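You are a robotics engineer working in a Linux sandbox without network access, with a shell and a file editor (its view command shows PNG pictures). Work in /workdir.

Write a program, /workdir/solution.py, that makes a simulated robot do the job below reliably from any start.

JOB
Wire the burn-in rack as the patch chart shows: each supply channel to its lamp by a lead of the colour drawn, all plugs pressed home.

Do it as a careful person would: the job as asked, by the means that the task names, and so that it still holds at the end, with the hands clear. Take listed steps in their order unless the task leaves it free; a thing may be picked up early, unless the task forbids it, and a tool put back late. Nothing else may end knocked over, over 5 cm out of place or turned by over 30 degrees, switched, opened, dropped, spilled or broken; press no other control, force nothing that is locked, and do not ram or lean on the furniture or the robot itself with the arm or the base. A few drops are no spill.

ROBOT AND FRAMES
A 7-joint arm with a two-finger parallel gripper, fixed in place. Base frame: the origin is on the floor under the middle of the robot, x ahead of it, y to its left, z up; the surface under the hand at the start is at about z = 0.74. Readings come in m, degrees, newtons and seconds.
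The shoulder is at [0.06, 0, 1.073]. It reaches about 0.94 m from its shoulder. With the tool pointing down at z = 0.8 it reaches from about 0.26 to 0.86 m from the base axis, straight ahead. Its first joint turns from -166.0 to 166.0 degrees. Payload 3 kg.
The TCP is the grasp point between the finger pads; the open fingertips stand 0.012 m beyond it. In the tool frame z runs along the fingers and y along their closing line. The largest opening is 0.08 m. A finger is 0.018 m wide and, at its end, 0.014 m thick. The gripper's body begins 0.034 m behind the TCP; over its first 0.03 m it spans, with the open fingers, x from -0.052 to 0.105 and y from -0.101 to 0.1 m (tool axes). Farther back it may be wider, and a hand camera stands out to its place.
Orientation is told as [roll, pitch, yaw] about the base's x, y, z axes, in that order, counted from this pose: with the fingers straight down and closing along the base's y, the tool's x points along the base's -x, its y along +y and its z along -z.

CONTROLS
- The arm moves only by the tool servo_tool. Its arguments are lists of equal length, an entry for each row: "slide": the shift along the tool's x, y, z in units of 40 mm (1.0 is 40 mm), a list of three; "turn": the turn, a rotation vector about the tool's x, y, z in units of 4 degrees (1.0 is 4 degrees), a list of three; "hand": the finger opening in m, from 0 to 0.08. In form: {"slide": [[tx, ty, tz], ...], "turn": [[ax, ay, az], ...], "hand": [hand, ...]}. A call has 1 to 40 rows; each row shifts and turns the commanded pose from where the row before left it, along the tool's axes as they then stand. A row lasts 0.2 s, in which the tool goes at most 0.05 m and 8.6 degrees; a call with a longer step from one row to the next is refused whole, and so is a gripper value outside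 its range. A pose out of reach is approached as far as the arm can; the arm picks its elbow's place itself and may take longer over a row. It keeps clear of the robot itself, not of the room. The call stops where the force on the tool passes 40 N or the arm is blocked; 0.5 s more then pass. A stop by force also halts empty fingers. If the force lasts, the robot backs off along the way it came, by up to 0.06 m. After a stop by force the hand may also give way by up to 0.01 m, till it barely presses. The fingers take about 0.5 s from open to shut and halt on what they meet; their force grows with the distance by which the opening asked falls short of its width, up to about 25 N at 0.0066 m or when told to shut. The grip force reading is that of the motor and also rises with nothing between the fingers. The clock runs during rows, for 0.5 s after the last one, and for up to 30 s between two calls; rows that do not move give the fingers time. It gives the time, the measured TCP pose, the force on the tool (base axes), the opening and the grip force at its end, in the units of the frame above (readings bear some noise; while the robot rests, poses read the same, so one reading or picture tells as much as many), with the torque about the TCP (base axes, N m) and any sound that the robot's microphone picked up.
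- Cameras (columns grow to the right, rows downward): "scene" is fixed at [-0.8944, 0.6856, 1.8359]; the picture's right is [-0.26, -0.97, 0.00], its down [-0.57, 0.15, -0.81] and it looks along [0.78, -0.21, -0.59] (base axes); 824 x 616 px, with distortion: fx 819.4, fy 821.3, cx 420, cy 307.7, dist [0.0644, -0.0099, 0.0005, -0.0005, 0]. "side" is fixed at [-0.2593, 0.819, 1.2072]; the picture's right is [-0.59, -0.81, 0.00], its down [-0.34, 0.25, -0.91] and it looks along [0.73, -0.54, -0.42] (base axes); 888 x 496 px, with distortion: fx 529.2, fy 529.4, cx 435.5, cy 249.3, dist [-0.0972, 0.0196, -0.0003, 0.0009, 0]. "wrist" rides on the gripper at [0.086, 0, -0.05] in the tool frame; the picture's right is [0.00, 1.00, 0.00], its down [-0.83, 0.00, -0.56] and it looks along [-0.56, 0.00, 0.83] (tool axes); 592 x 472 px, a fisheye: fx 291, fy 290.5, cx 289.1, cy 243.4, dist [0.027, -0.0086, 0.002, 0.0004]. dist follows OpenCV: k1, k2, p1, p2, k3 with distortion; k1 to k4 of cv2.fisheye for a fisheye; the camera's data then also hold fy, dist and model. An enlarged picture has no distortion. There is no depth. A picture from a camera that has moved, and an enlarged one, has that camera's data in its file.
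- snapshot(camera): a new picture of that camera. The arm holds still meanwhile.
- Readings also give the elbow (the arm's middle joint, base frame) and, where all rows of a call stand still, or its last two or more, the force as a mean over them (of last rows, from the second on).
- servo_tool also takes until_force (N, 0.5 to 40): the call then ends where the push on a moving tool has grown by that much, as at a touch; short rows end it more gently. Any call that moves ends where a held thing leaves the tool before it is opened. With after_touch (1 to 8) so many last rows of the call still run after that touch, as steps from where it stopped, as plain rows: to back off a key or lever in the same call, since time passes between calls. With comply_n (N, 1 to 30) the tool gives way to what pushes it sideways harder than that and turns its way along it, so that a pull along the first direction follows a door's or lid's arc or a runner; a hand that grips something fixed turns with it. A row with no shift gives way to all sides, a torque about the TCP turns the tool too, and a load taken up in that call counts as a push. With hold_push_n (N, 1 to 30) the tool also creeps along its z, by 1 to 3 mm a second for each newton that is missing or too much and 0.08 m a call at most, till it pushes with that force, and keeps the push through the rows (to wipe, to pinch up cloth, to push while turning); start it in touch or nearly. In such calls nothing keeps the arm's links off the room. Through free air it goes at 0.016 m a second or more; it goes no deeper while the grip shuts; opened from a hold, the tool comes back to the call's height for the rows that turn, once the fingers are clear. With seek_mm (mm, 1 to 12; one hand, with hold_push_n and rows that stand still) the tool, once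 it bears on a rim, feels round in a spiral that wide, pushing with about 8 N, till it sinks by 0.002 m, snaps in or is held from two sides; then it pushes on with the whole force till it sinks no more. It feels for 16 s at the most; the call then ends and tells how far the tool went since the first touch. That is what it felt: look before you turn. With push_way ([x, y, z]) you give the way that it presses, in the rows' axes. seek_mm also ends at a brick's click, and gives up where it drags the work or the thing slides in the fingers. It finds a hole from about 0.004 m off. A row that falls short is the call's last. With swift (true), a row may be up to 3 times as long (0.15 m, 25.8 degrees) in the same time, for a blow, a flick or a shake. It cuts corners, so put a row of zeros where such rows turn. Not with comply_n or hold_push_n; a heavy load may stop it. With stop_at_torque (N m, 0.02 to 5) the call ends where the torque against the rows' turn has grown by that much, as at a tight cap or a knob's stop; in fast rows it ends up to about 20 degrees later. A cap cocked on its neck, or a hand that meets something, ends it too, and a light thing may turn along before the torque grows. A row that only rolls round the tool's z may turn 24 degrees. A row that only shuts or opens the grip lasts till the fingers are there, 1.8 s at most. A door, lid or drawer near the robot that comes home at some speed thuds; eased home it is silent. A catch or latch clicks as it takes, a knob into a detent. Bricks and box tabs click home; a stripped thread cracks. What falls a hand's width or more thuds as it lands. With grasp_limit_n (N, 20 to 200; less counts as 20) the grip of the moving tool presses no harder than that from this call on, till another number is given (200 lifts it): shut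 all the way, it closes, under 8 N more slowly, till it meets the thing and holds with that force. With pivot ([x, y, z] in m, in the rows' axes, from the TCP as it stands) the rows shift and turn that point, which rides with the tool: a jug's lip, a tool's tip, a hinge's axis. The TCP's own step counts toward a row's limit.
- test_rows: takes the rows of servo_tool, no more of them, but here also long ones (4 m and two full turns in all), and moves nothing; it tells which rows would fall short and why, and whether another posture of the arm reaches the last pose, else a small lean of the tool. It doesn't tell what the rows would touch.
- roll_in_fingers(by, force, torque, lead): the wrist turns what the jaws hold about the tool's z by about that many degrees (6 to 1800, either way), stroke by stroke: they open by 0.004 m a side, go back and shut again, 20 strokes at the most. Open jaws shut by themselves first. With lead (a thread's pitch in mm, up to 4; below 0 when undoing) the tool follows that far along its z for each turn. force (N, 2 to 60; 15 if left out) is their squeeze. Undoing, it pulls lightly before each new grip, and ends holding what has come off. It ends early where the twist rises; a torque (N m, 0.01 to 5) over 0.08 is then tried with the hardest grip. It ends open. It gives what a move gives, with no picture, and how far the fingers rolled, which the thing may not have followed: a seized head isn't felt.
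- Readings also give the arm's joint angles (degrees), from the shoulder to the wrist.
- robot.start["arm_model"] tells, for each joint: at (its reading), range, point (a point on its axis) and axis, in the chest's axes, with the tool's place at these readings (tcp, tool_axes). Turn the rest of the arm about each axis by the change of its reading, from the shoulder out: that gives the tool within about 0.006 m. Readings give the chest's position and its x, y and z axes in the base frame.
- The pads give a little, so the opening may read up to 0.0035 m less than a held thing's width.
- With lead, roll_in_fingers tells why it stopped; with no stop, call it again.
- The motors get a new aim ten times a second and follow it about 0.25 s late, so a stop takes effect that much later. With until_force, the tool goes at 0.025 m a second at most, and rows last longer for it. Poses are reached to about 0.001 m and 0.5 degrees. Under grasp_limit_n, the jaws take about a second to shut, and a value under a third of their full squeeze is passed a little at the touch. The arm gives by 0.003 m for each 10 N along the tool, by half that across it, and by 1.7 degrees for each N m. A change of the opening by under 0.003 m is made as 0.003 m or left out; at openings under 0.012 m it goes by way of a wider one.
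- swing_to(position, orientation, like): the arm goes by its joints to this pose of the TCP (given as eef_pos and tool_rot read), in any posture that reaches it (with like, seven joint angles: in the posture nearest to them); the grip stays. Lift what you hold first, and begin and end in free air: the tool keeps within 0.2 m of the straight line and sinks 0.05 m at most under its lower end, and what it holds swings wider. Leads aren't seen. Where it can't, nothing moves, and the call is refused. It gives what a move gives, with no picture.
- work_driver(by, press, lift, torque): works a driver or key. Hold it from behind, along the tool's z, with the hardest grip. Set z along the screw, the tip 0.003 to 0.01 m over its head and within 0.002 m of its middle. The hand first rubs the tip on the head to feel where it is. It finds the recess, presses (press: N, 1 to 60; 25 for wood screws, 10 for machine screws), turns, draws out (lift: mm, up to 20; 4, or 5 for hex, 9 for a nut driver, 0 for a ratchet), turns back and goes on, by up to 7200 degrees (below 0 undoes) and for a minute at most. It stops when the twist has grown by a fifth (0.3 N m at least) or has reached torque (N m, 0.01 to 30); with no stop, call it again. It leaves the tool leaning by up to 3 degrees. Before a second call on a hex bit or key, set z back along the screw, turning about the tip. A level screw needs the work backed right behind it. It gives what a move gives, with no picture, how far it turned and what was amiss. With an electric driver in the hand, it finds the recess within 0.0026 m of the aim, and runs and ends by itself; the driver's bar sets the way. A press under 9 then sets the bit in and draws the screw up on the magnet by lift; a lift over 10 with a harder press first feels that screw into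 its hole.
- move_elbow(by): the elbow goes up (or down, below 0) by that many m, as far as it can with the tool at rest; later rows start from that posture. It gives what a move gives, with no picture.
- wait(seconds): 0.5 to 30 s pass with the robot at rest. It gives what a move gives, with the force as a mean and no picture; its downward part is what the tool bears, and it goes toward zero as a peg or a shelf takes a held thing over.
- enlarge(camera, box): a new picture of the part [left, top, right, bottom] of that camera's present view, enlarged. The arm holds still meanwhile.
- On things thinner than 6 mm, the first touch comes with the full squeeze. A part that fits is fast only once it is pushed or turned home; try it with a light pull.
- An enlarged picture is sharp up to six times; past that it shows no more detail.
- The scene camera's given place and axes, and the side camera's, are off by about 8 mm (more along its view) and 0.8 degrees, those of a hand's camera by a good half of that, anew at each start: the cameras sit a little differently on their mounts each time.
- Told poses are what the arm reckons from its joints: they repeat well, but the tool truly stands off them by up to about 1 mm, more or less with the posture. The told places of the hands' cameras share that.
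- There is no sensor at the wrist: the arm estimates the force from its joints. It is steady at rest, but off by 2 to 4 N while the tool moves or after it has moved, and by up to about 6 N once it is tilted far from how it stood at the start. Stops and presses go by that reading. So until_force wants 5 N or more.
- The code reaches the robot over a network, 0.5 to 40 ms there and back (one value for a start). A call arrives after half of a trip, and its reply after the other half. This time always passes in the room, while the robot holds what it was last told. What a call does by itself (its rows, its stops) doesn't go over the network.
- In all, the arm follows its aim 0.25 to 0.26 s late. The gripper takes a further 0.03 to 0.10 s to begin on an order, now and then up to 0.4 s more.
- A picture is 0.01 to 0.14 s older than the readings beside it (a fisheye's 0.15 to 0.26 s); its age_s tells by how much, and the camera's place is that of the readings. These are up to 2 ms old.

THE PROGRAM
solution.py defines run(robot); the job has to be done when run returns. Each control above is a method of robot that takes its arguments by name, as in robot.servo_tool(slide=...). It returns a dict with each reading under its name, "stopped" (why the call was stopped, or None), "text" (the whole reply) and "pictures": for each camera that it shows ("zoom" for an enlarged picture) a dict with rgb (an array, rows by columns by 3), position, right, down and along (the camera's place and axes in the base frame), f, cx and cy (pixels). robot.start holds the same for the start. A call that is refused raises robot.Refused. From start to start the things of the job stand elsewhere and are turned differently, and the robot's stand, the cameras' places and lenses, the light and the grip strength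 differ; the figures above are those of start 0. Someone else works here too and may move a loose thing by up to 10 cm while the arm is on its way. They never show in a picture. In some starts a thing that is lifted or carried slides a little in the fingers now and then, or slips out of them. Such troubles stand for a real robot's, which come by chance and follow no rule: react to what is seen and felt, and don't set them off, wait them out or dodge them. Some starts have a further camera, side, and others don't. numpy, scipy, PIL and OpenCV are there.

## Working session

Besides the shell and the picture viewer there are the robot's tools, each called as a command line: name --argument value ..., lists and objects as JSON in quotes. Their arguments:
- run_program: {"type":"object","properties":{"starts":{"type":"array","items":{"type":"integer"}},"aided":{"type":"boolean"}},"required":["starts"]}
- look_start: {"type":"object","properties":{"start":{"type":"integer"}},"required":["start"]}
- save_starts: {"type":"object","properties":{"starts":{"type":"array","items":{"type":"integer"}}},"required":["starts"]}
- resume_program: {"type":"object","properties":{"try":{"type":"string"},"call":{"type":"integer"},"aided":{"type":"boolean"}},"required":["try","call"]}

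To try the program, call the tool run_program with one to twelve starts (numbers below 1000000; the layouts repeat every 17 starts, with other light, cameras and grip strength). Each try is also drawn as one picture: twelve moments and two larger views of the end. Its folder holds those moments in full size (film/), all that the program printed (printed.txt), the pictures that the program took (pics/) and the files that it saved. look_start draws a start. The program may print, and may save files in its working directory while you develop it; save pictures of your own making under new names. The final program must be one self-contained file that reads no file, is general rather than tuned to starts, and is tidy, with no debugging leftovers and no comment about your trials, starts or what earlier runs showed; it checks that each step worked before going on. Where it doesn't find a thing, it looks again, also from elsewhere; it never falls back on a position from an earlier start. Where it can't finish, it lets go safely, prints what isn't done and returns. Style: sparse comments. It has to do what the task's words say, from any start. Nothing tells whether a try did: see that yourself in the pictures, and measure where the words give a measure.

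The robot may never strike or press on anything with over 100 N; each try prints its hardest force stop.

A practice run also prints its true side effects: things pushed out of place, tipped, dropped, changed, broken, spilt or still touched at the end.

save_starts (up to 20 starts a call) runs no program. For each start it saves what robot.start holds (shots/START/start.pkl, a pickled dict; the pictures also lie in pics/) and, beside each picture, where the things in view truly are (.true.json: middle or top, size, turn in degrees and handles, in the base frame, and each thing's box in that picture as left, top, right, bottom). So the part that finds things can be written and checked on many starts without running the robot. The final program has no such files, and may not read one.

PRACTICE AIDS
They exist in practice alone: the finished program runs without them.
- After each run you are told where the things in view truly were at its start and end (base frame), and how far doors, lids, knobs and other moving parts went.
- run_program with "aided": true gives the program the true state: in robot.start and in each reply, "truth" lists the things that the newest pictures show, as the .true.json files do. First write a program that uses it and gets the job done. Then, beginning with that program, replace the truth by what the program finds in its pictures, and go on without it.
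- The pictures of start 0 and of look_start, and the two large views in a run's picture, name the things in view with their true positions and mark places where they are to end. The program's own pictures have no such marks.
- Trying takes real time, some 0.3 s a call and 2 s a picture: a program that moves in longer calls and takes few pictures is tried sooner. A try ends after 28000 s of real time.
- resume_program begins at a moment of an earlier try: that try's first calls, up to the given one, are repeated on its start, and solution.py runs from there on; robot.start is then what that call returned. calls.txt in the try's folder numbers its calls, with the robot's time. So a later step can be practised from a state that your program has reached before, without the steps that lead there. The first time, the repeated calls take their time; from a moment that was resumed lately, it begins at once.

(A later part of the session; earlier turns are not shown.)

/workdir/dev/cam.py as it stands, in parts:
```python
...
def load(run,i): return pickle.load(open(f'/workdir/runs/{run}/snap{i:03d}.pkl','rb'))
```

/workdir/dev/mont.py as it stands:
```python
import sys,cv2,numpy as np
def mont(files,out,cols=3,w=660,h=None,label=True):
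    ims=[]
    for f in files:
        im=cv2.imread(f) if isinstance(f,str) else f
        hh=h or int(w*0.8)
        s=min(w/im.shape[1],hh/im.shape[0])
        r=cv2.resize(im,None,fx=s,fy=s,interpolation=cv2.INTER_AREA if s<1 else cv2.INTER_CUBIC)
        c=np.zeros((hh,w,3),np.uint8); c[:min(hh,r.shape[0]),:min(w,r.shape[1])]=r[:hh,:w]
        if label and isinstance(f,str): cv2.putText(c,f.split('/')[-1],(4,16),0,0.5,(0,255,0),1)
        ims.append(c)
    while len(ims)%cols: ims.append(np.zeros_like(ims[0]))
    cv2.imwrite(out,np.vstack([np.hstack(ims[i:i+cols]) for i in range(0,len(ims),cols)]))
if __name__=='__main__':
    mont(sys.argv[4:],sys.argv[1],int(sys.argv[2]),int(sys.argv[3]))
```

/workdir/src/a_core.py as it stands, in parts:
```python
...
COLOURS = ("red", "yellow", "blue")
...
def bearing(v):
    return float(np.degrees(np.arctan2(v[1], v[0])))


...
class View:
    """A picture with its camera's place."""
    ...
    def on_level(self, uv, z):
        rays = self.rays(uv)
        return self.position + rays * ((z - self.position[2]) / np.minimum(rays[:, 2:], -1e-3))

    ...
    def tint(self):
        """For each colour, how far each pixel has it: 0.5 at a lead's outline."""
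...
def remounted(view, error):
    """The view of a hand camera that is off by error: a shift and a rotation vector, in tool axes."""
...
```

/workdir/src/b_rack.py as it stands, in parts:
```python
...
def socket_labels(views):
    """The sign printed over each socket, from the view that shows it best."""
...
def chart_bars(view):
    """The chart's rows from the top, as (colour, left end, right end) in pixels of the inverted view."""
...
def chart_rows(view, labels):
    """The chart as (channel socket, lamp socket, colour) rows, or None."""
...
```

run_program --starts '[1,10,14]'

```text
start 1: the program ran to its end; ended at 40 s after 38 calls; force stops 0; side effects: none; picture: runs/006_start1/film.png
truly, at the start (base frame, m): red patch lead middle [0.266, 0.449, 0.744]; red plug middle [0.254, 0.578, 0.747], turned -8.0 degrees; red plug middle [0.314, 0.565, 0.747], turned -9.0 degrees; blue patch lead middle [0.264, 0.4, 0.745]; blue plug middle [0.325, 0.512, 0.747], turned -35.0 degrees; blue plug middle [0.371, 0.471, 0.747], turned -45.0 degrees; yellow patch lead middle [0.317, 0.322, 0.743]; yellow plug middle [0.433, 0.379, 0.747], turned -67.0 degrees; yellow plug middle [0.442, 0.321, 0.747], turned -80.0 degrees; yellow patch lead middle [0.427, 0.229, 0.765]; yellow plug middle [0.509, 0.312, 0.747], turned -18.0 degrees; yellow plug middle [0.548, 0.269, 0.747], turned 15.0 degrees; red patch lead middle [0.471, 0.141, 0.743]; red plug middle [0.577, 0.211, 0.747], turned -67.0 degrees; red plug middle [0.598, 0.155, 0.747], turned -71.0 degrees; blue patch lead middle [0.607, 0.052, 0.743]
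truly, at the end (base frame, m): red patch lead middle [0.266, 0.449, 0.744]; red plug middle [0.254, 0.578, 0.747], turned -8.0 degrees; red plug middle [0.314, 0.565, 0.747], turned -9.0 degrees; blue patch lead middle [0.264, 0.4, 0.745]; blue plug middle [0.325, 0.512, 0.747], turned -35.0 degrees; blue plug middle [0.371, 0.471, 0.747], turned -45.0 degrees; yellow patch lead middle [0.317, 0.322, 0.743]; yellow plug middle [0.433, 0.379, 0.747], turned -67.0 degrees; yellow plug middle [0.442, 0.321, 0.747], turned -80.0 degrees; yellow patch lead middle [0.427, 0.229, 0.765]; yellow plug middle [0.509, 0.312, 0.747], turned -18.0 degrees; yellow plug middle [0.548, 0.269, 0.747], turned 15.0 degrees; red patch lead middle [0.471, 0.141, 0.743]; red plug middle [0.577, 0.211, 0.747], turned -67.0 degrees; red plug middle [0.598, 0.155, 0.747], turned -71.0 degrees; blue patch lead middle [0.607, 0.052, 0.743]
[] [559.47 402.87 740.65]

start 10: the program ran to its end; ended at 42 s after 38 calls; force stops 0; side effects: none; picture: runs/006_start10/film.png
truly, at the start (base frame, m): red patch lead middle [0.101, 0.584, 0.743]; red plug middle [0.216, 0.638, 0.747], turned -79.0 degrees; red plug middle [0.228, 0.577, 0.747], turned -79.0 degrees; blue patch lead middle [0.347, 0.446, 0.743]; blue plug middle [0.345, 0.574, 0.747], turned -13.0 degrees; blue plug middle [0.405, 0.56, 0.747], turned -13.0 degrees; yellow patch lead middle [0.394, 0.335, 0.745]; yellow plug middle [0.423, 0.454, 0.747], turned -28.0 degrees; yellow plug middle [0.48, 0.436, 0.747], turned -31.0 degrees; yellow patch lead middle [0.423, 0.304, 0.743]; yellow plug middle [0.524, 0.384, 0.747], turned -66.0 degrees; yellow plug middle [0.547, 0.326, 0.747], turned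 -64.0 degrees; red patch lead middle [0.551, 0.221, 0.743]; red plug middle [0.626, 0.324, 0.747], turned -50.0 degrees; red plug middle [0.666, 0.276, 0.747], turned -50.0 degrees; blue patch lead middle [0.631, 0.077, 0.743]
truly, at the end (base frame, m): red patch lead middle [0.101, 0.584, 0.743]; red plug middle [0.216, 0.638, 0.747], turned -79.0 degrees; red plug middle [0.228, 0.577, 0.747], turned -79.0 degrees; blue patch lead middle [0.347, 0.446, 0.743]; blue plug middle [0.345, 0.574, 0.747], turned -13.0 degrees; blue plug middle [0.405, 0.56, 0.747], turned -13.0 degrees; yellow patch lead middle [0.394, 0.335, 0.745]; yellow plug middle [0.423, 0.454, 0.747], turned -28.0 degrees; yellow plug middle [0.48, 0.436, 0.747], turned -31.0 degrees; yellow patch lead middle [0.423, 0.304, 0.743]; yellow plug middle [0.524, 0.384, 0.747], turned -66.0 degrees; yellow plug middle [0.547, 0.326, 0.747], turned -64.0 degrees; red patch lead middle [0.551, 0.221, 0.743]; red plug middle [0.626, 0.324, 0.747], turned -50.0 degrees; red plug middle [0.666, 0.276, 0.747], turned -50.0 degrees; blue patch lead middle [0.631, 0.077, 0.743]
[] [559.02 475.44 740.74]

start 14: the program ran to its end; ended at 42 s after 38 calls; force stops 0; side effects: none; picture: runs/006_start14/film.png
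truly, at the start (base frame, m): red patch lead middle [0.171, 0.661, 0.743]; red plug middle [0.229, 0.775, 0.747], turned -41.0 degrees; red plug middle [0.275, 0.734, 0.747], turned -41.0 degrees; blue patch lead middle [0.23, 0.541, 0.743]; blue plug middle [0.319, 0.633, 0.747], turned -58.0 degrees; blue plug middle [0.352, 0.58, 0.747], turned -58.0 degrees; yellow patch lead middle [0.4, 0.388, 0.743]; yellow plug middle [0.401, 0.516, 0.747], turned -14.0 degrees; yellow plug middle [0.461, 0.501, 0.747], turned -14.0 degrees; yellow patch lead middle [0.477, 0.304, 0.743]; yellow plug middle [0.499, 0.43, 0.747], turned -24.0 degrees; yellow plug middle [0.555, 0.405, 0.747], turned -24.0 degrees; red patch lead middle [0.566, 0.21, 0.743]; red plug middle [0.581, 0.314, 0.747], turned -43.0 degrees; red plug middle [0.657, 0.323, 0.747], turned -26.0 degrees; blue patch lead middle [0.601, 0.178, 0.745]
truly, at the end (base frame, m): red patch lead middle [0.171, 0.661, 0.743]; red plug middle [0.229, 0.775, 0.747], turned -41.0 degrees; red plug middle [0.275, 0.734, 0.747], turned -41.0 degrees; blue patch lead middle [0.23, 0.541, 0.743]; blue plug middle [0.319, 0.633, 0.747], turned -58.0 degrees; blue plug middle [0.352, 0.58, 0.747], turned -58.0 degrees; yellow patch lead middle [0.4, 0.388, 0.743]; yellow plug middle [0.401, 0.516, 0.747], turned -14.0 degrees; yellow plug middle [0.461, 0.501, 0.747], turned -14.0 degrees; yellow patch lead middle [0.477, 0.304, 0.743]; yellow plug middle [0.499, 0.43, 0.747], turned -24.0 degrees; yellow plug middle [0.555, 0.405, 0.747], turned -24.0 degrees; red patch lead middle [0.566, 0.21, 0.743]; red plug middle [0.581, 0.314, 0.747], turned -43.0 degrees; red plug middle [0.657, 0.323, 0.747], turned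 -26.0 degrees; blue patch lead middle [0.601, 0.178, 0.745]
[] [559.14 546.22 740.2 ]
```

```bash
cd /workdir; for R in $(ls -d runs/005*); do echo $R; grep -v "^  #" $R/log.txt; grep FAILED $R/log.txt; tail -1 $R/log.txt; done
```

```text
ls: cannot access 'runs/005*': No such file or directory
```

```bash
cd /workdir; for R in $(ls -d runs/006*); do echo $R; grep -v "^  #" $R/log.txt; grep FAILED $R/log.txt; tail -1 $R/log.txt; done
cat > dev/off.py <<'EOF'
import sys,glob,pickle,os
import numpy as np,cv2
sys.path.insert(0,'/workdir/dev')
from mont import mont
np.set_printoptions(precision=2,suppress=True,linewidth=220)
def dbg(*a): print(*a)
for f in sorted(glob.glob('/workdir/src/*.py')): exec(compile(open(f).read(),f,'exec'))
def views_of(run):
    out={}
    for m in pickle.load(open(f'/workdir/runs/{run}/meta.pkl','rb')):
        p=dict(m['pic']); f=glob.glob(f"/workdir/runs/{run}/pics/{p['call']:03d}_*.png")
        if not f: continue
        p['rgb']=cv2.imread(f[0])[:,:,::-1].copy()
        v=View(p,m['position'],m['axes']); v.meta=m; v.tool_axes=m['tool'][1]; v.tcp=m['tool'][0]; out[p['call']]=v
    return out
def truth_of(v):
    o,T=v.meta['frame']
    return [(x['name'].split()[0],(np.array(x['centre'])*1000-o)@T,x['yaw']+90-bearing(T[:,0]),x['tilt']) for x in v.picture['truth'] or [] if 'plug' in x['name']]
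EOF
cd dev; python3 - <<'EOF'
from off import *
V=views_of('006_start1'); print(list(V))
Z=[v for v in V.values() if not v.fisheye]
for z in Z: print([(c,a.round(),b.round()) for c,a,b in chart_bars(z)])
W=[v for v in V.values() if v.fisheye]
mont([v.rgb[:,:,::-1] for v in [W[0]]+Z[:2]+W[-3:]],'../view/a.png',3,640)
EOF
```

```text
runs/006_start1
survey [-0.12 -0.08 -1.21 -0.33 -0.1   0.14  3.18  0.8   0.65 -0.41] [2 5 7 6 7 7 7 7 6 7 5 2] 0.4773344463136237
frame [559.47 402.87 740.65] 44.986151538364666
  #37 t=40/62 to [-155 -220  270] err [-0.2 -0.5 -0.7] yaw -0 F [1. 0. 0.] gap 80.0  
runs/006_start10
survey [ 1.74  8.04 -2.11 -0.06 -0.12 -0.11  2.12  8.98  0.74  0.19] [2 5 7 6 6 7 6 7 6 7 5 2] 0.2761378064333205
frame [559.02 475.44 740.74] 44.97416611856731
  #37 t=42/63 to [-155 -220  270] err [-0.1 -0.6  0.3] yaw -0 F [ 0. -0.  2.] gap 80.1  
runs/006_start14
survey [ 0.4   3.34 -2.81  0.13  0.14  0.42  1.45  1.22  0.2  -0.4 ] [2 5 7 6 7 7 6 7 6 7 5 2] 0.311682707900338
frame [559.14 546.22 740.2 ] 44.99979798151567
  #37 t=42/62 to [-155 -220  270] err [ 0.  -0.4 -0.8] yaw -0 F [0. 0. 0.] gap 80.0  
[2, 4, 12, 14, 26, 29, 34, 36]
[('red', array([360., 265.]), array([214., 266.])), ('blue', array([361., 247.]), array([212., 247.])), ('yellow', array([362., 229.]), array([211., 228.])), ('yellow', array([364., 209.]), array([210., 208.]))]
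[('red', array([365., 264.]), array([210., 264.])), ('blue', array([366., 244.]), array([210., 243.])), ('yellow', array([367., 224.]), array([209., 223.])), ('yellow', array([367., 203.]), array([209., 202.]))]
```

View /workdir/view/a.png

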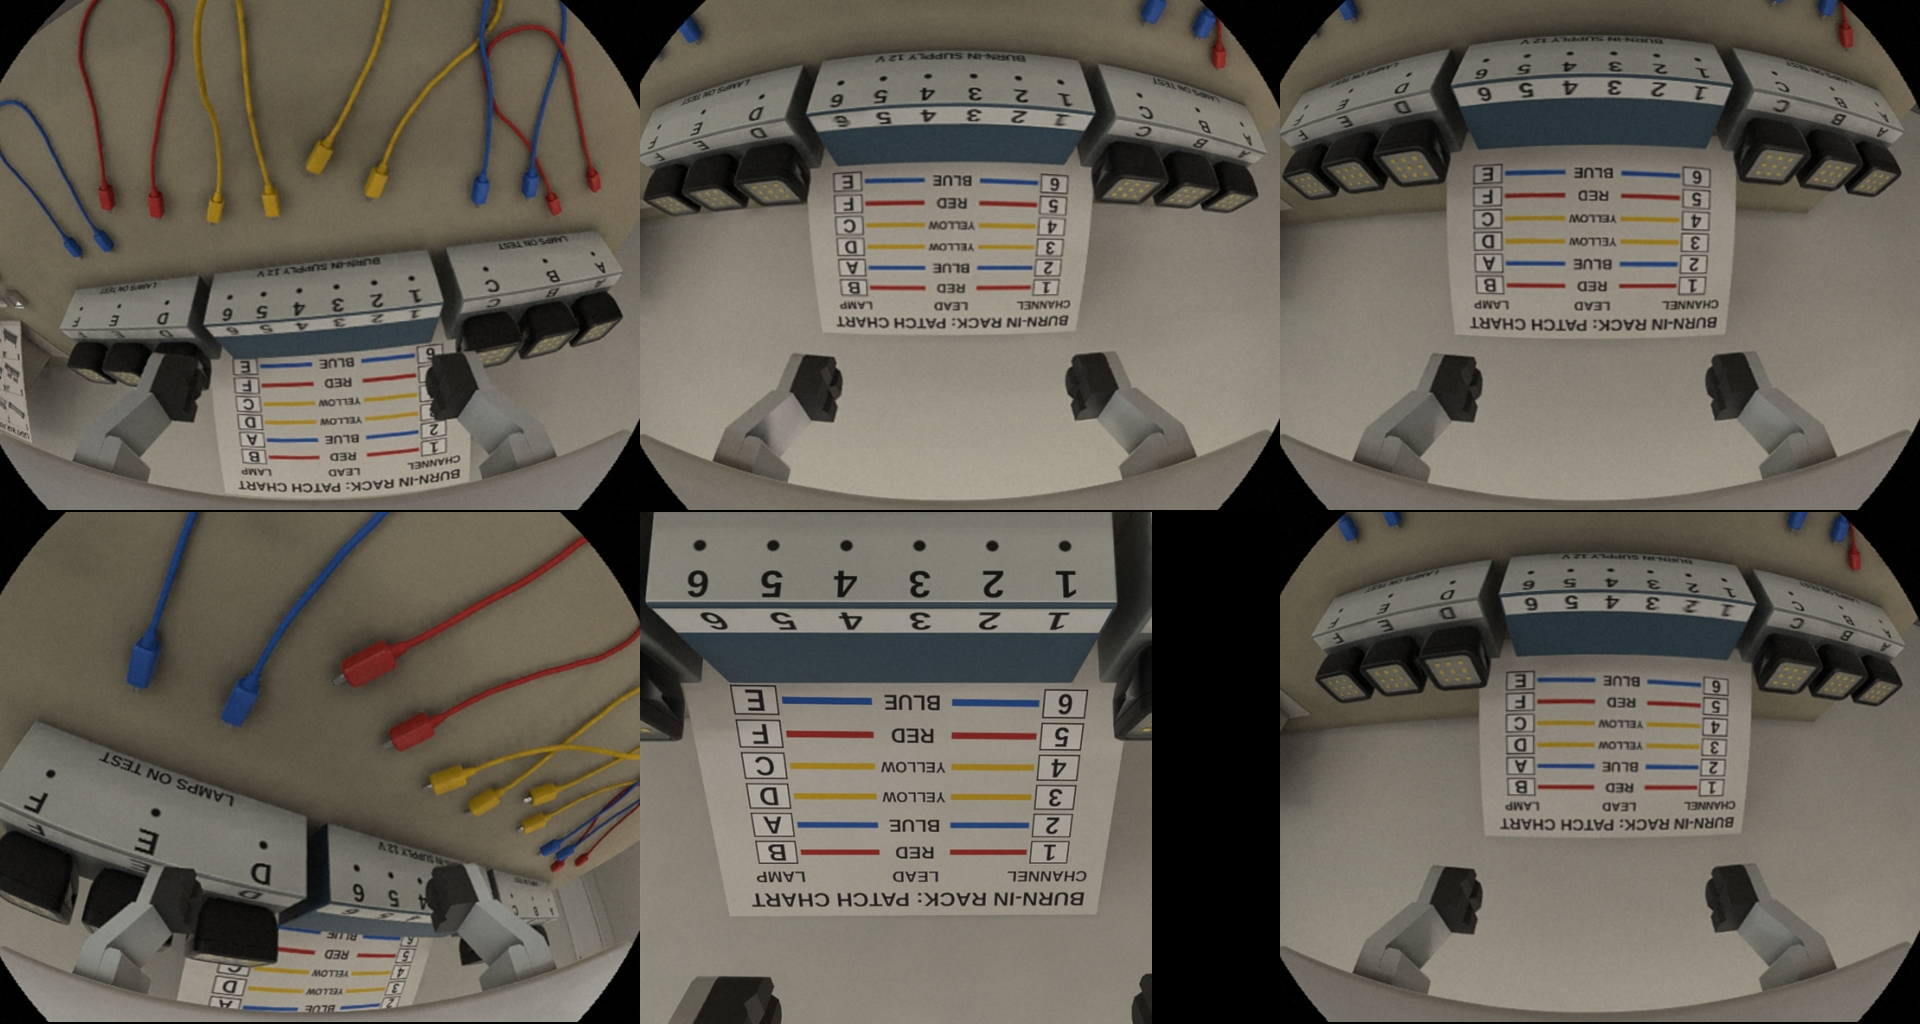

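```bash
cd /workdir/dev; python3 - <<'EOF'
s=open('off.py').read()
s=s.replace("""    for m in pickle.load(open(f'/workdir/runs/{run}/meta.pkl','rb')):
        p=dict(m['pic']); f=glob.glob(f"/workdir/runs/{run}/pics/{p['call']:03d}_*.png")
        if not f: continue
        p['rgb']=cv2.imread(f[0])[:,:,::-1].copy()
""","""    F=sorted([f for f in glob.glob(f"/workdir/runs/{run}/pics/*.png") if not os.path.basename(f).startswith('000_')],key=lambda f:int(os.path.basename(f).split('_')[0]))
    M=pickle.load(open(f'/workdir/runs/{run}/meta.pkl','rb'))
    if len(F)!=len(M): print('pictures',len(F),'meta',len(M))
    for m,f in zip(M,F):
        p=dict(m['pic'])
        if only and not only(p['call']): continue
        p['rgb']=cv2.imread(f)[:,:,::-1].copy()
""").replace("def views_of(run):","def views_of(run,only=None):")
open('off.py','w').write(s)
EOF
python3 - <<'EOF'
from off import *
V=views_of('006_start1'); print(list(V))
Z=[v for v in V.values() if not v.fisheye]
for z in Z: print([(c,a.round(),b.round()) for c,a,b in chart_bars(z)])
z=Z[0]
print(z.position, z.on_level(np.array([[300,220.],[300,400]]),75))
W=[v for v in V.values() if v.fisheye]
mont([Z[0].rgb[:,:,::-1],(np.dstack([z.tint[c] for c in COLOURS[::-1]])*255).astype(np.uint8),W[0].rgb[:,:,::-1]]+[v.rgb[:,:,::-1] for v in W[-3:]],'../view/a.png',3,640)
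EOF
```

```text
[2, 4, 6, 8, 10, 12, 14, 16, 18, 20, 22, 23, 25, 26, 28, 29, 31, 32, 34, 36, 38]
[('red', array([433., 396.]), array([164., 396.])), ('blue', array([436., 363.]), array([161., 362.])), ('yellow', array([438., 329.]), array([159., 327.])), ('yellow', array([442., 293.]), array([157., 291.])), ('red', array([445., 255.]), array([154., 253.])), ('blue', array([449., 217.]), array([151., 213.]))]
[('red', array([439., 409.]), array([156., 407.])), ('blue', array([441., 373.]), array([155., 371.])), ('yellow', array([443., 336.]), array([154., 333.])), ('yellow', array([445., 298.]), array([153., 295.])), ('red', array([448., 259.]), array([151., 256.])), ('blue', array([450., 220.]), array([150., 215.]))]
[('red', array([446., 393.]), array([186., 393.])), ('blue', array([448., 362.]), array([183., 361.])), ('yellow', array([451., 329.]), array([179., 328.])), ('yellow', array([454., 295.]), array([174., 293.])), ('red', array([457., 259.]), array([170., 256.])), ('blue', array([460., 221.]), array([165., 217.]))]
[('red', array([425., 415.]), array([140., 414.])), ('blue', array([427., 379.]), array([140., 377.])), ('yellow', array([430., 342.]), array([139., 339.])), ('yellow', array([432., 304.]), array([139., 300.])), ('red', array([435., 264.]), array([138., 261.])), ('blue', array([438., 225.]), array([137., 220.]))]
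[-208.78   -0.77  271.32] [[ 155.94    0.84   75.  ]
 [1068.94    1.85   75.  ]]
```

View /workdir/view/a.png

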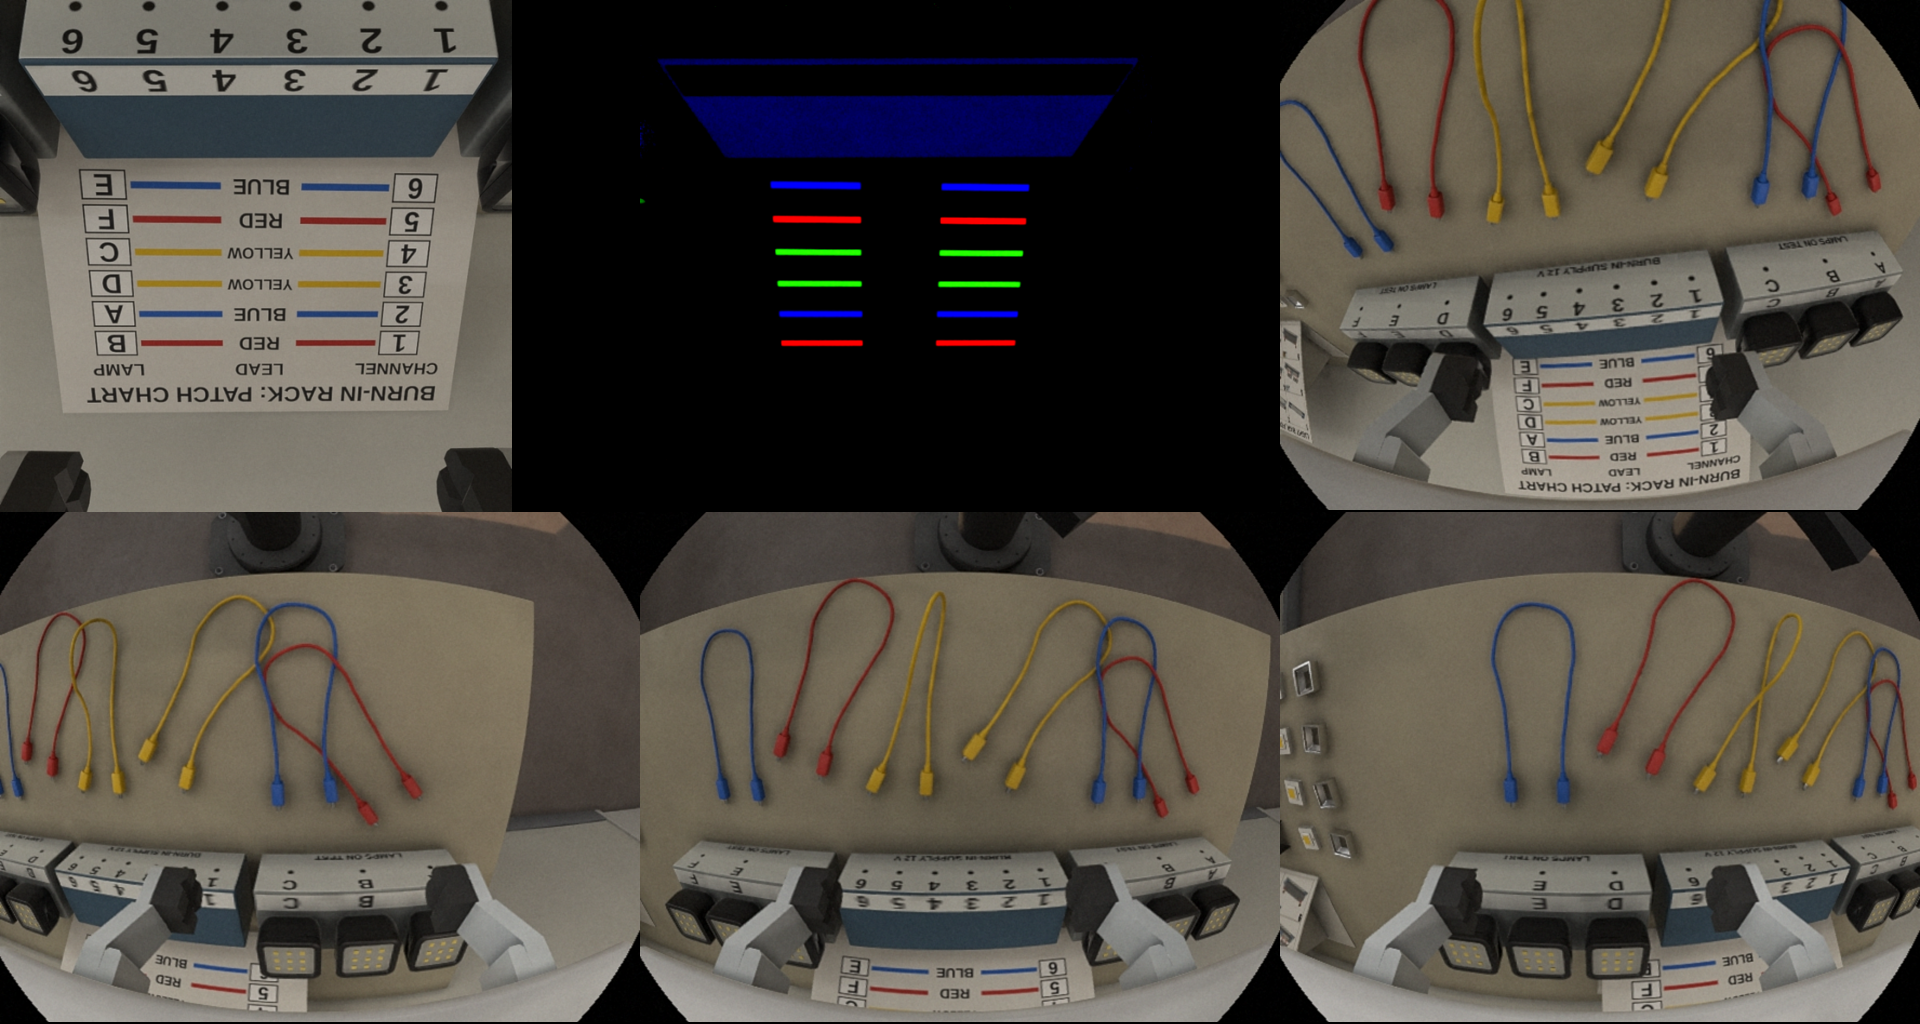

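```bash
cd /workdir/dev; cat > t_chart.py <<'EOF'
from off import *
import off
def survey_views(V):
    W=list(V.values()); o,T=W[-1].meta['frame']; err=W[-1].meta['err']; out=[]
    for v in W[1:10]:
        o0,T0=v.meta['frame']; v=remounted(v,err); out.append(View(v.picture,(o0+T0@v.position-o)@T,T.T@T0@v.axes))
    return out
if __name__=='__main__':
  P=[]; g0=off.glyph
  def g(p):
    r=g0(p); P.append(cv2.cvtColor(np.clip(p*(1 if r is not None else .5),0,255).astype(np.uint8),cv2.COLOR_GRAY2BGR)); return r
  off.glyph=g
  for run in sys.argv[1:]:
    V=views_of(run,lambda c:c<24); L=socket_labels(survey_views(V)); print([l is None for l in L])
    z=[v for v in V.values() if not v.fisheye][0]; print(chart_rows(z,L))
  mont(P[:96],'../view/a.png',16,100,100)
EOF
python3 t_chart.py 006_start1
```

```text
[True, True, True, True, True, True, True, True, True, True, True, True]
None
```

View /workdir/view/a.png

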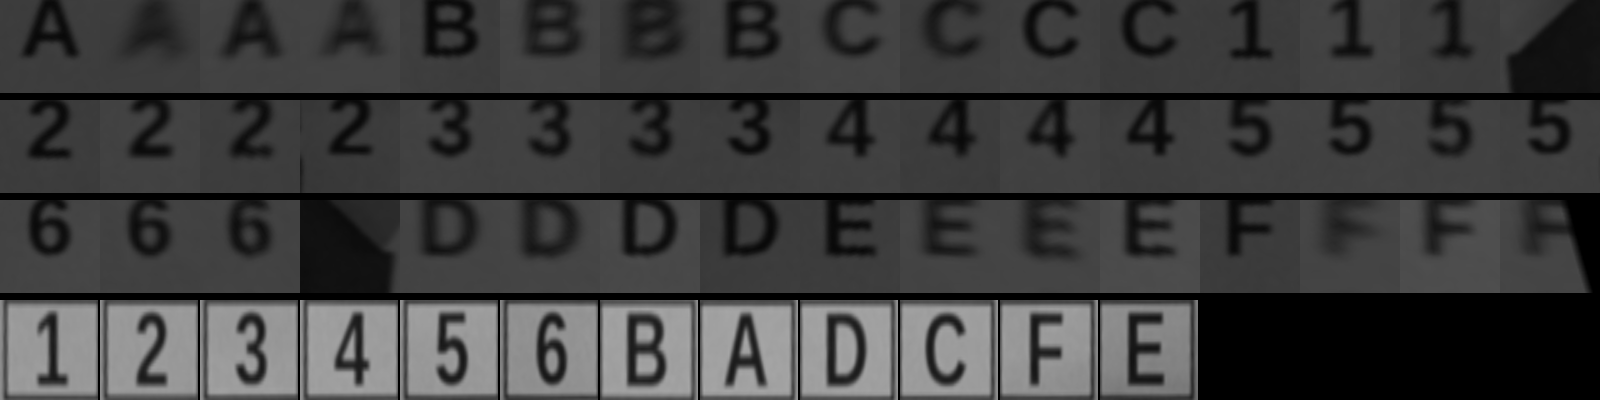

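```bash
cd /workdir; ls; ls src dev runs; cat src/a_core.py
```

```text
dev
pics
runs
shots
solution.py
src
start0
view
dev:
ba.py
base.py
cam.py
col.py
dbg_head.py
e1.py
e2.py
e3.py
e4.py
m1.py
m2.py
mont.py
off.py
t_chart.py

runs:
002_start0
003_start0
003_start1
003_start14
003_start16
004_start0
006_start1
006_start10
006_start14

src:
a_core.py
b_rack.py
"""Wire a burn-in rack as its patch chart shows.

Lengths are in mm and angles in degrees. Once the rack is found, everything is told in the rack's
frame: x into the panels, y to the left along them, z up from the bench.
"""
import itertools
from dataclasses import dataclass
from functools import cache, cached_property

import cv2
import numpy as np
from scipy.ndimage import map_coordinates
from scipy.optimize import least_squares, linear_sum_assignment
from scipy.spatial.transform import Rotation

BENCH_Z = 740.0
UP = np.array([0.0, 0.0, 1.0])
HAND_DOWN = np.diag([-1.0, 1.0, -1.0])
COLOURS = ("red", "yellow", "blue")

SOCKET_NAMES = "ABC123456DEF"
SOCKET_Y = np.array([365.0, 280, 195, 105, 63, 21, -21, -63, -105, -195, -280, -365])
SOCKET_Z, SOCKET_WIDTH = 42.0, 6.4
SOCKETS = np.column_stack([np.zeros(12), SOCKET_Y, np.full(12, SOCKET_Z)])
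CHANNELS, LAMPS = (3, 4, 5, 6, 7, 8), (0, 1, 2, 9, 10, 11)
RACK_HALF, RACK_TOP, LAMP_FRONT, LAMP_TOP = 412.0, 75.0, 24.0, 125.0

# A plug, measured from the middle of its body toward the pin.
HALF_WIDTH, NOSE, TIP, TAIL = 7.0, 13.0, 23.0, -23.0
CABLE_RADIUS, CABLE_LENGTH = 2.3, 385.0

TILT = 12.0  # keeps the hand off the lamps and its camera off the bench


class Stuck(Exception):
    """The job cannot go on."""


def heading(yaw):
    return np.array([np.cos(np.radians(yaw)), np.sin(np.radians(yaw)), 0.0])


def bearing(v):
    return float(np.degrees(np.arctan2(v[1], v[0])))


def wrap(angle):
    return (angle + 180.0) % 360.0 - 180.0


def attitude(yaw, pitch=0.0, roll=0.0):
    """Axes whose x points along yaw and rises by pitch."""
    return Rotation.from_euler("xyz", [roll, -pitch, yaw], degrees=True).as_matrix()


def hand_axes(yaw, tilt=0.0, roll=0.0):
    """Tool axes with the camera trailing and the fingers leaning forward by tilt."""
    return attitude(yaw, tilt, roll) @ HAND_DOWN


def turned(rotvec):
    return Rotation.from_rotvec(rotvec).as_matrix()


def sample(image, uv, outside=0.0):
    uv = np.asarray(uv)
    return map_coordinates(image, [uv[..., 1], uv[..., 0]], order=1, cval=outside)


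class View:
    """A picture with its camera's place."""

    def __init__(self, picture, position, axes):
        self.picture, self.position, self.axes = picture, position, axes
        self.rgb = np.asarray(picture["rgb"])
        self.focal = np.array([picture["f"], picture.get("fy", picture["f"])], float)
        self.middle = np.array([picture["cx"], picture["cy"]], float)
        self.fisheye = picture.get("model") == "fisheye"
        self.dist = np.array(picture.get("dist", np.zeros(5)), float)
        self._edges = {}

    def project(self, points):
        c = (np.asarray(points, float) - self.position) @ self.axes
        k, across = self.dist, np.hypot(c[..., 0], c[..., 1]) + 1e-9
        if self.fisheye:
            a = np.minimum(np.arctan2(across, c[..., 2]), 1.6)
            r = a * (1 + a**2 * (k[0] + a**2 * (k[1] + a**2 * (k[2] + a**2 * k[3]))))
        else:
            a = np.minimum(across / np.maximum(c[..., 2], 1e-6), 1.6)
            r = a * (1 + a**2 * (k[0] + a**2 * k[1]))
        return c[..., :2] * (r / across)[..., None] * self.focal + self.middle

    def rays(self, uv):
        flat = ((np.asarray(uv, float) - self.middle) / self.focal).reshape(-1, 1, 2)
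        undistort = cv2.fisheye.undistortPoints if self.fisheye else cv2.undistortPoints
        flat = undistort(flat, np.eye(3), self.dist).reshape(-1, 2)
        rays = np.column_stack([flat, np.ones(len(flat))]) @ self.axes.T
        return rays / np.linalg.norm(rays, axis=1, keepdims=True)

    def on_level(self, uv, z):
        rays = self.rays(uv)
        return self.position + rays * ((z - self.position[2]) / np.minimum(rays[:, 2:], -1e-3))

    def pixel_size(self, points):
        return np.linalg.norm(points - self.position, axis=-1) / self.focal[0]

    def warp(self, image, points):
        uv = self.project(points).astype(np.float32)
        return cv2.remap(image, uv[..., 0], uv[..., 1], cv2.INTER_LINEAR)

    def shows(self, points):
        """Whether the points lie in the picture, away from its rim and from the hand."""
        uv = self.project(points)
        seen = np.all((uv > 2) & (uv < np.array(self.rgb.shape[1::-1]) - 3), axis=-1)
        if self.fisheye:
            off = (uv - self.middle) / self.focal
            seen &= (np.linalg.norm(off, axis=-1) < 0.99) & (off[..., 1] < 0.28)
        return seen

    @cached_property
    def grey(self):
        return cv2.GaussianBlur(cv2.cvtColor(self.rgb, cv2.COLOR_RGB2GRAY).astype(np.float32), (0, 0), 0.6)

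    @cached_property
    def tint(self):
        """For each colour, how far each pixel has it: 0.5 at a lead's outline."""
        r, g, b = cv2.split(cv2.GaussianBlur(self.rgb.astype(np.float32), (0, 0), 0.6))
        bright = np.maximum(np.maximum(r, g), b) + 6
        strength = {"red": ((r - np.maximum(g, b)) / bright - 0.34) / 0.4,
                    "yellow": ((np.minimum(r, g) - b) / bright - 0.37) / 0.3,
                    "blue": ((b - np.maximum(r, g)) / bright - 0.17) / 0.4}
        return {colour: np.clip(0.5 + s, 0, 1) for colour, s in strength.items()}

    def other_tints(self, colour):
        return np.maximum(*(self.tint[c] for c in COLOURS if c != colour))

    def edges(self, colour):
        """Distance in pixels to that colour's outline (negative inside) and to the other colours."""
        if colour not in self._edges:
            fine = cv2.resize(self.tint[colour], None, fx=2, fy=2, interpolation=cv2.INTER_LINEAR) > 0.5
            signed = np.where(fine, 0.5 - distance_to(~fine), distance_to(fine) - 0.5)
            self._edges[colour] = (cv2.resize(signed, self.rgb.shape[1::-1], interpolation=cv2.INTER_AREA) / 2,
                                   distance_to(self.other_tints(colour) > 0.5))
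        return self._edges[colour]


def distance_to(mask):
    return np.minimum(cv2.distanceTransform((~mask).astype(np.uint8), cv2.DIST_L2, cv2.DIST_MASK_PRECISE), 1e3)


class Arm:
    """The robot, moved and read in a frame of our choice."""

    def __init__(self, robot):
        self.robot, self.reply = robot, robot.start
        self.origin, self.turn = np.array([0.0, 0.0, BENCH_Z]), np.eye(3)
        self.camera_error = np.zeros(6)
        self.opening = self.gap
        self.aim_at_rest()

    def set_frame(self, origin, yaw):
        self.origin, self.turn = self.origin + self.turn @ origin, self.turn @ attitude(yaw)
        self.aim_at_rest()

    def aim_at_rest(self):
        self.aim, self.aim_axes = self.position, self.axes

    @property
    def position(self):
        return (np.array(self.reply["eef_pos"]) * 1000 - self.origin) @ self.turn

    @property
    def axes(self):
        return self.turn.T @ Rotation.from_euler("xyz", self.reply["tool_rot"], degrees=True).as_matrix() @ HAND_DOWN

    @property
    def yaw(self):
        return bearing(self.axes[:, 1]) - 90.0

    @property
    def force(self):
        return np.array(self.reply["contact_force"]) @ self.turn

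    @property
    def gap(self):
        return self.reply["finger_gap"] * 1000

    def rows(self, poses, step, swing):
        rows, (place, axes) = [], (self.aim, self.aim_axes)
        for goal, goal_axes in poses:
            rotvec = Rotation.from_matrix(axes.T @ goal_axes).as_rotvec()
            count = int(np.ceil(max(np.linalg.norm(goal - place) / step,
                                    np.degrees(np.linalg.norm(rotvec)) / swing, 1e-6)))
            for i in range(count):
                slide = (goal - place) @ axes @ turned(rotvec * i / count) / count
                rows.append(((slide / 40).tolist(), (np.degrees(rotvec) / count / 4).tolist()))
            place, axes = goal, goal_axes
        return rows

    def follow(self, poses, opening=None, step=45.0, swing=8.0, rest=2, **options):
        """Go through the poses; False if the arm was stopped or fell short."""
        poses = [(np.array(place, float), axes) for place, axes in poses]
        self.opening = self.opening if opening is None else opening
        rows = self.rows(poses, step, swing) + [([0, 0, 0], [0, 0, 0])] * rest
        self.heard = ""
        for first in range(0, len(rows), 40):
            slides, turns = zip(*rows[first:first + 40])
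            self.reply = self.robot.servo_tool(slide=list(slides), turn=list(turns),
                                               hand=[self.opening / 1000] * len(slides), **options)
            self.heard += str(self.reply.get("heard") or "")
            if self.reply["stopped"]:
                self.aim_at_rest()
                return False
        self.aim, self.aim_axes = poses[-1]
        slack = Rotation.from_matrix(self.aim_axes.T @ self.axes).as_rotvec()
        if np.linalg.norm(self.position - self.aim) > 15 or np.linalg.norm(slack) > 0.09:
            self.aim_at_rest()
            return False
        if rest and np.linalg.norm(self.force) < 5:  # in free air, what is left over is drift of the aim
            self.aim, self.aim_axes = (self.aim + self.position) / 2, self.aim_axes @ turned(slack / 2)
        return True

    def go(self, place=None, axes=None, **options):
        return self.follow([(self.aim if place is None else place, self.aim_axes if axes is None else axes)], **options)

    def view_of(self, picture, on_hand=True, error=None):
        position = (np.array(picture["position"]) * 1000 - self.origin) @ self.turn
        u, _, vt = np.linalg.svd(np.array([picture["right"], picture["down"], picture["along"]]).T)
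        view = View(picture, position, self.turn.T @ u @ vt)
        view.tool_axes = self.axes
        return remounted(view, self.camera_error) if on_hand else view

    def look(self):
        return self.view_of(self.robot.snapshot(camera="wrist")["pictures"]["wrist"])

    def look_closely(self, view, points, margin):
        """An enlarged picture of those points, from where view was taken."""
        uv = view.project(points)
        low = np.maximum(uv.min(axis=0) - margin, 0)
        high = np.minimum(uv.max(axis=0) + margin, view.rgb.shape[1::-1])
        box = [int(v) for v in (*low, *high)]
        return self.view_of(self.robot.enlarge(camera="wrist", box=box)["pictures"]["zoom"])


def remounted(view, error):
    """The view of a hand camera that is off by error: a shift and a rotation vector, in tool axes."""
    tool = view.tool_axes
    moved = View(view.picture, view.position + tool @ error[:3], turned(tool @ np.radians(error[3:])) @ view.axes)
    moved.tool_axes = tool
    return moved
```

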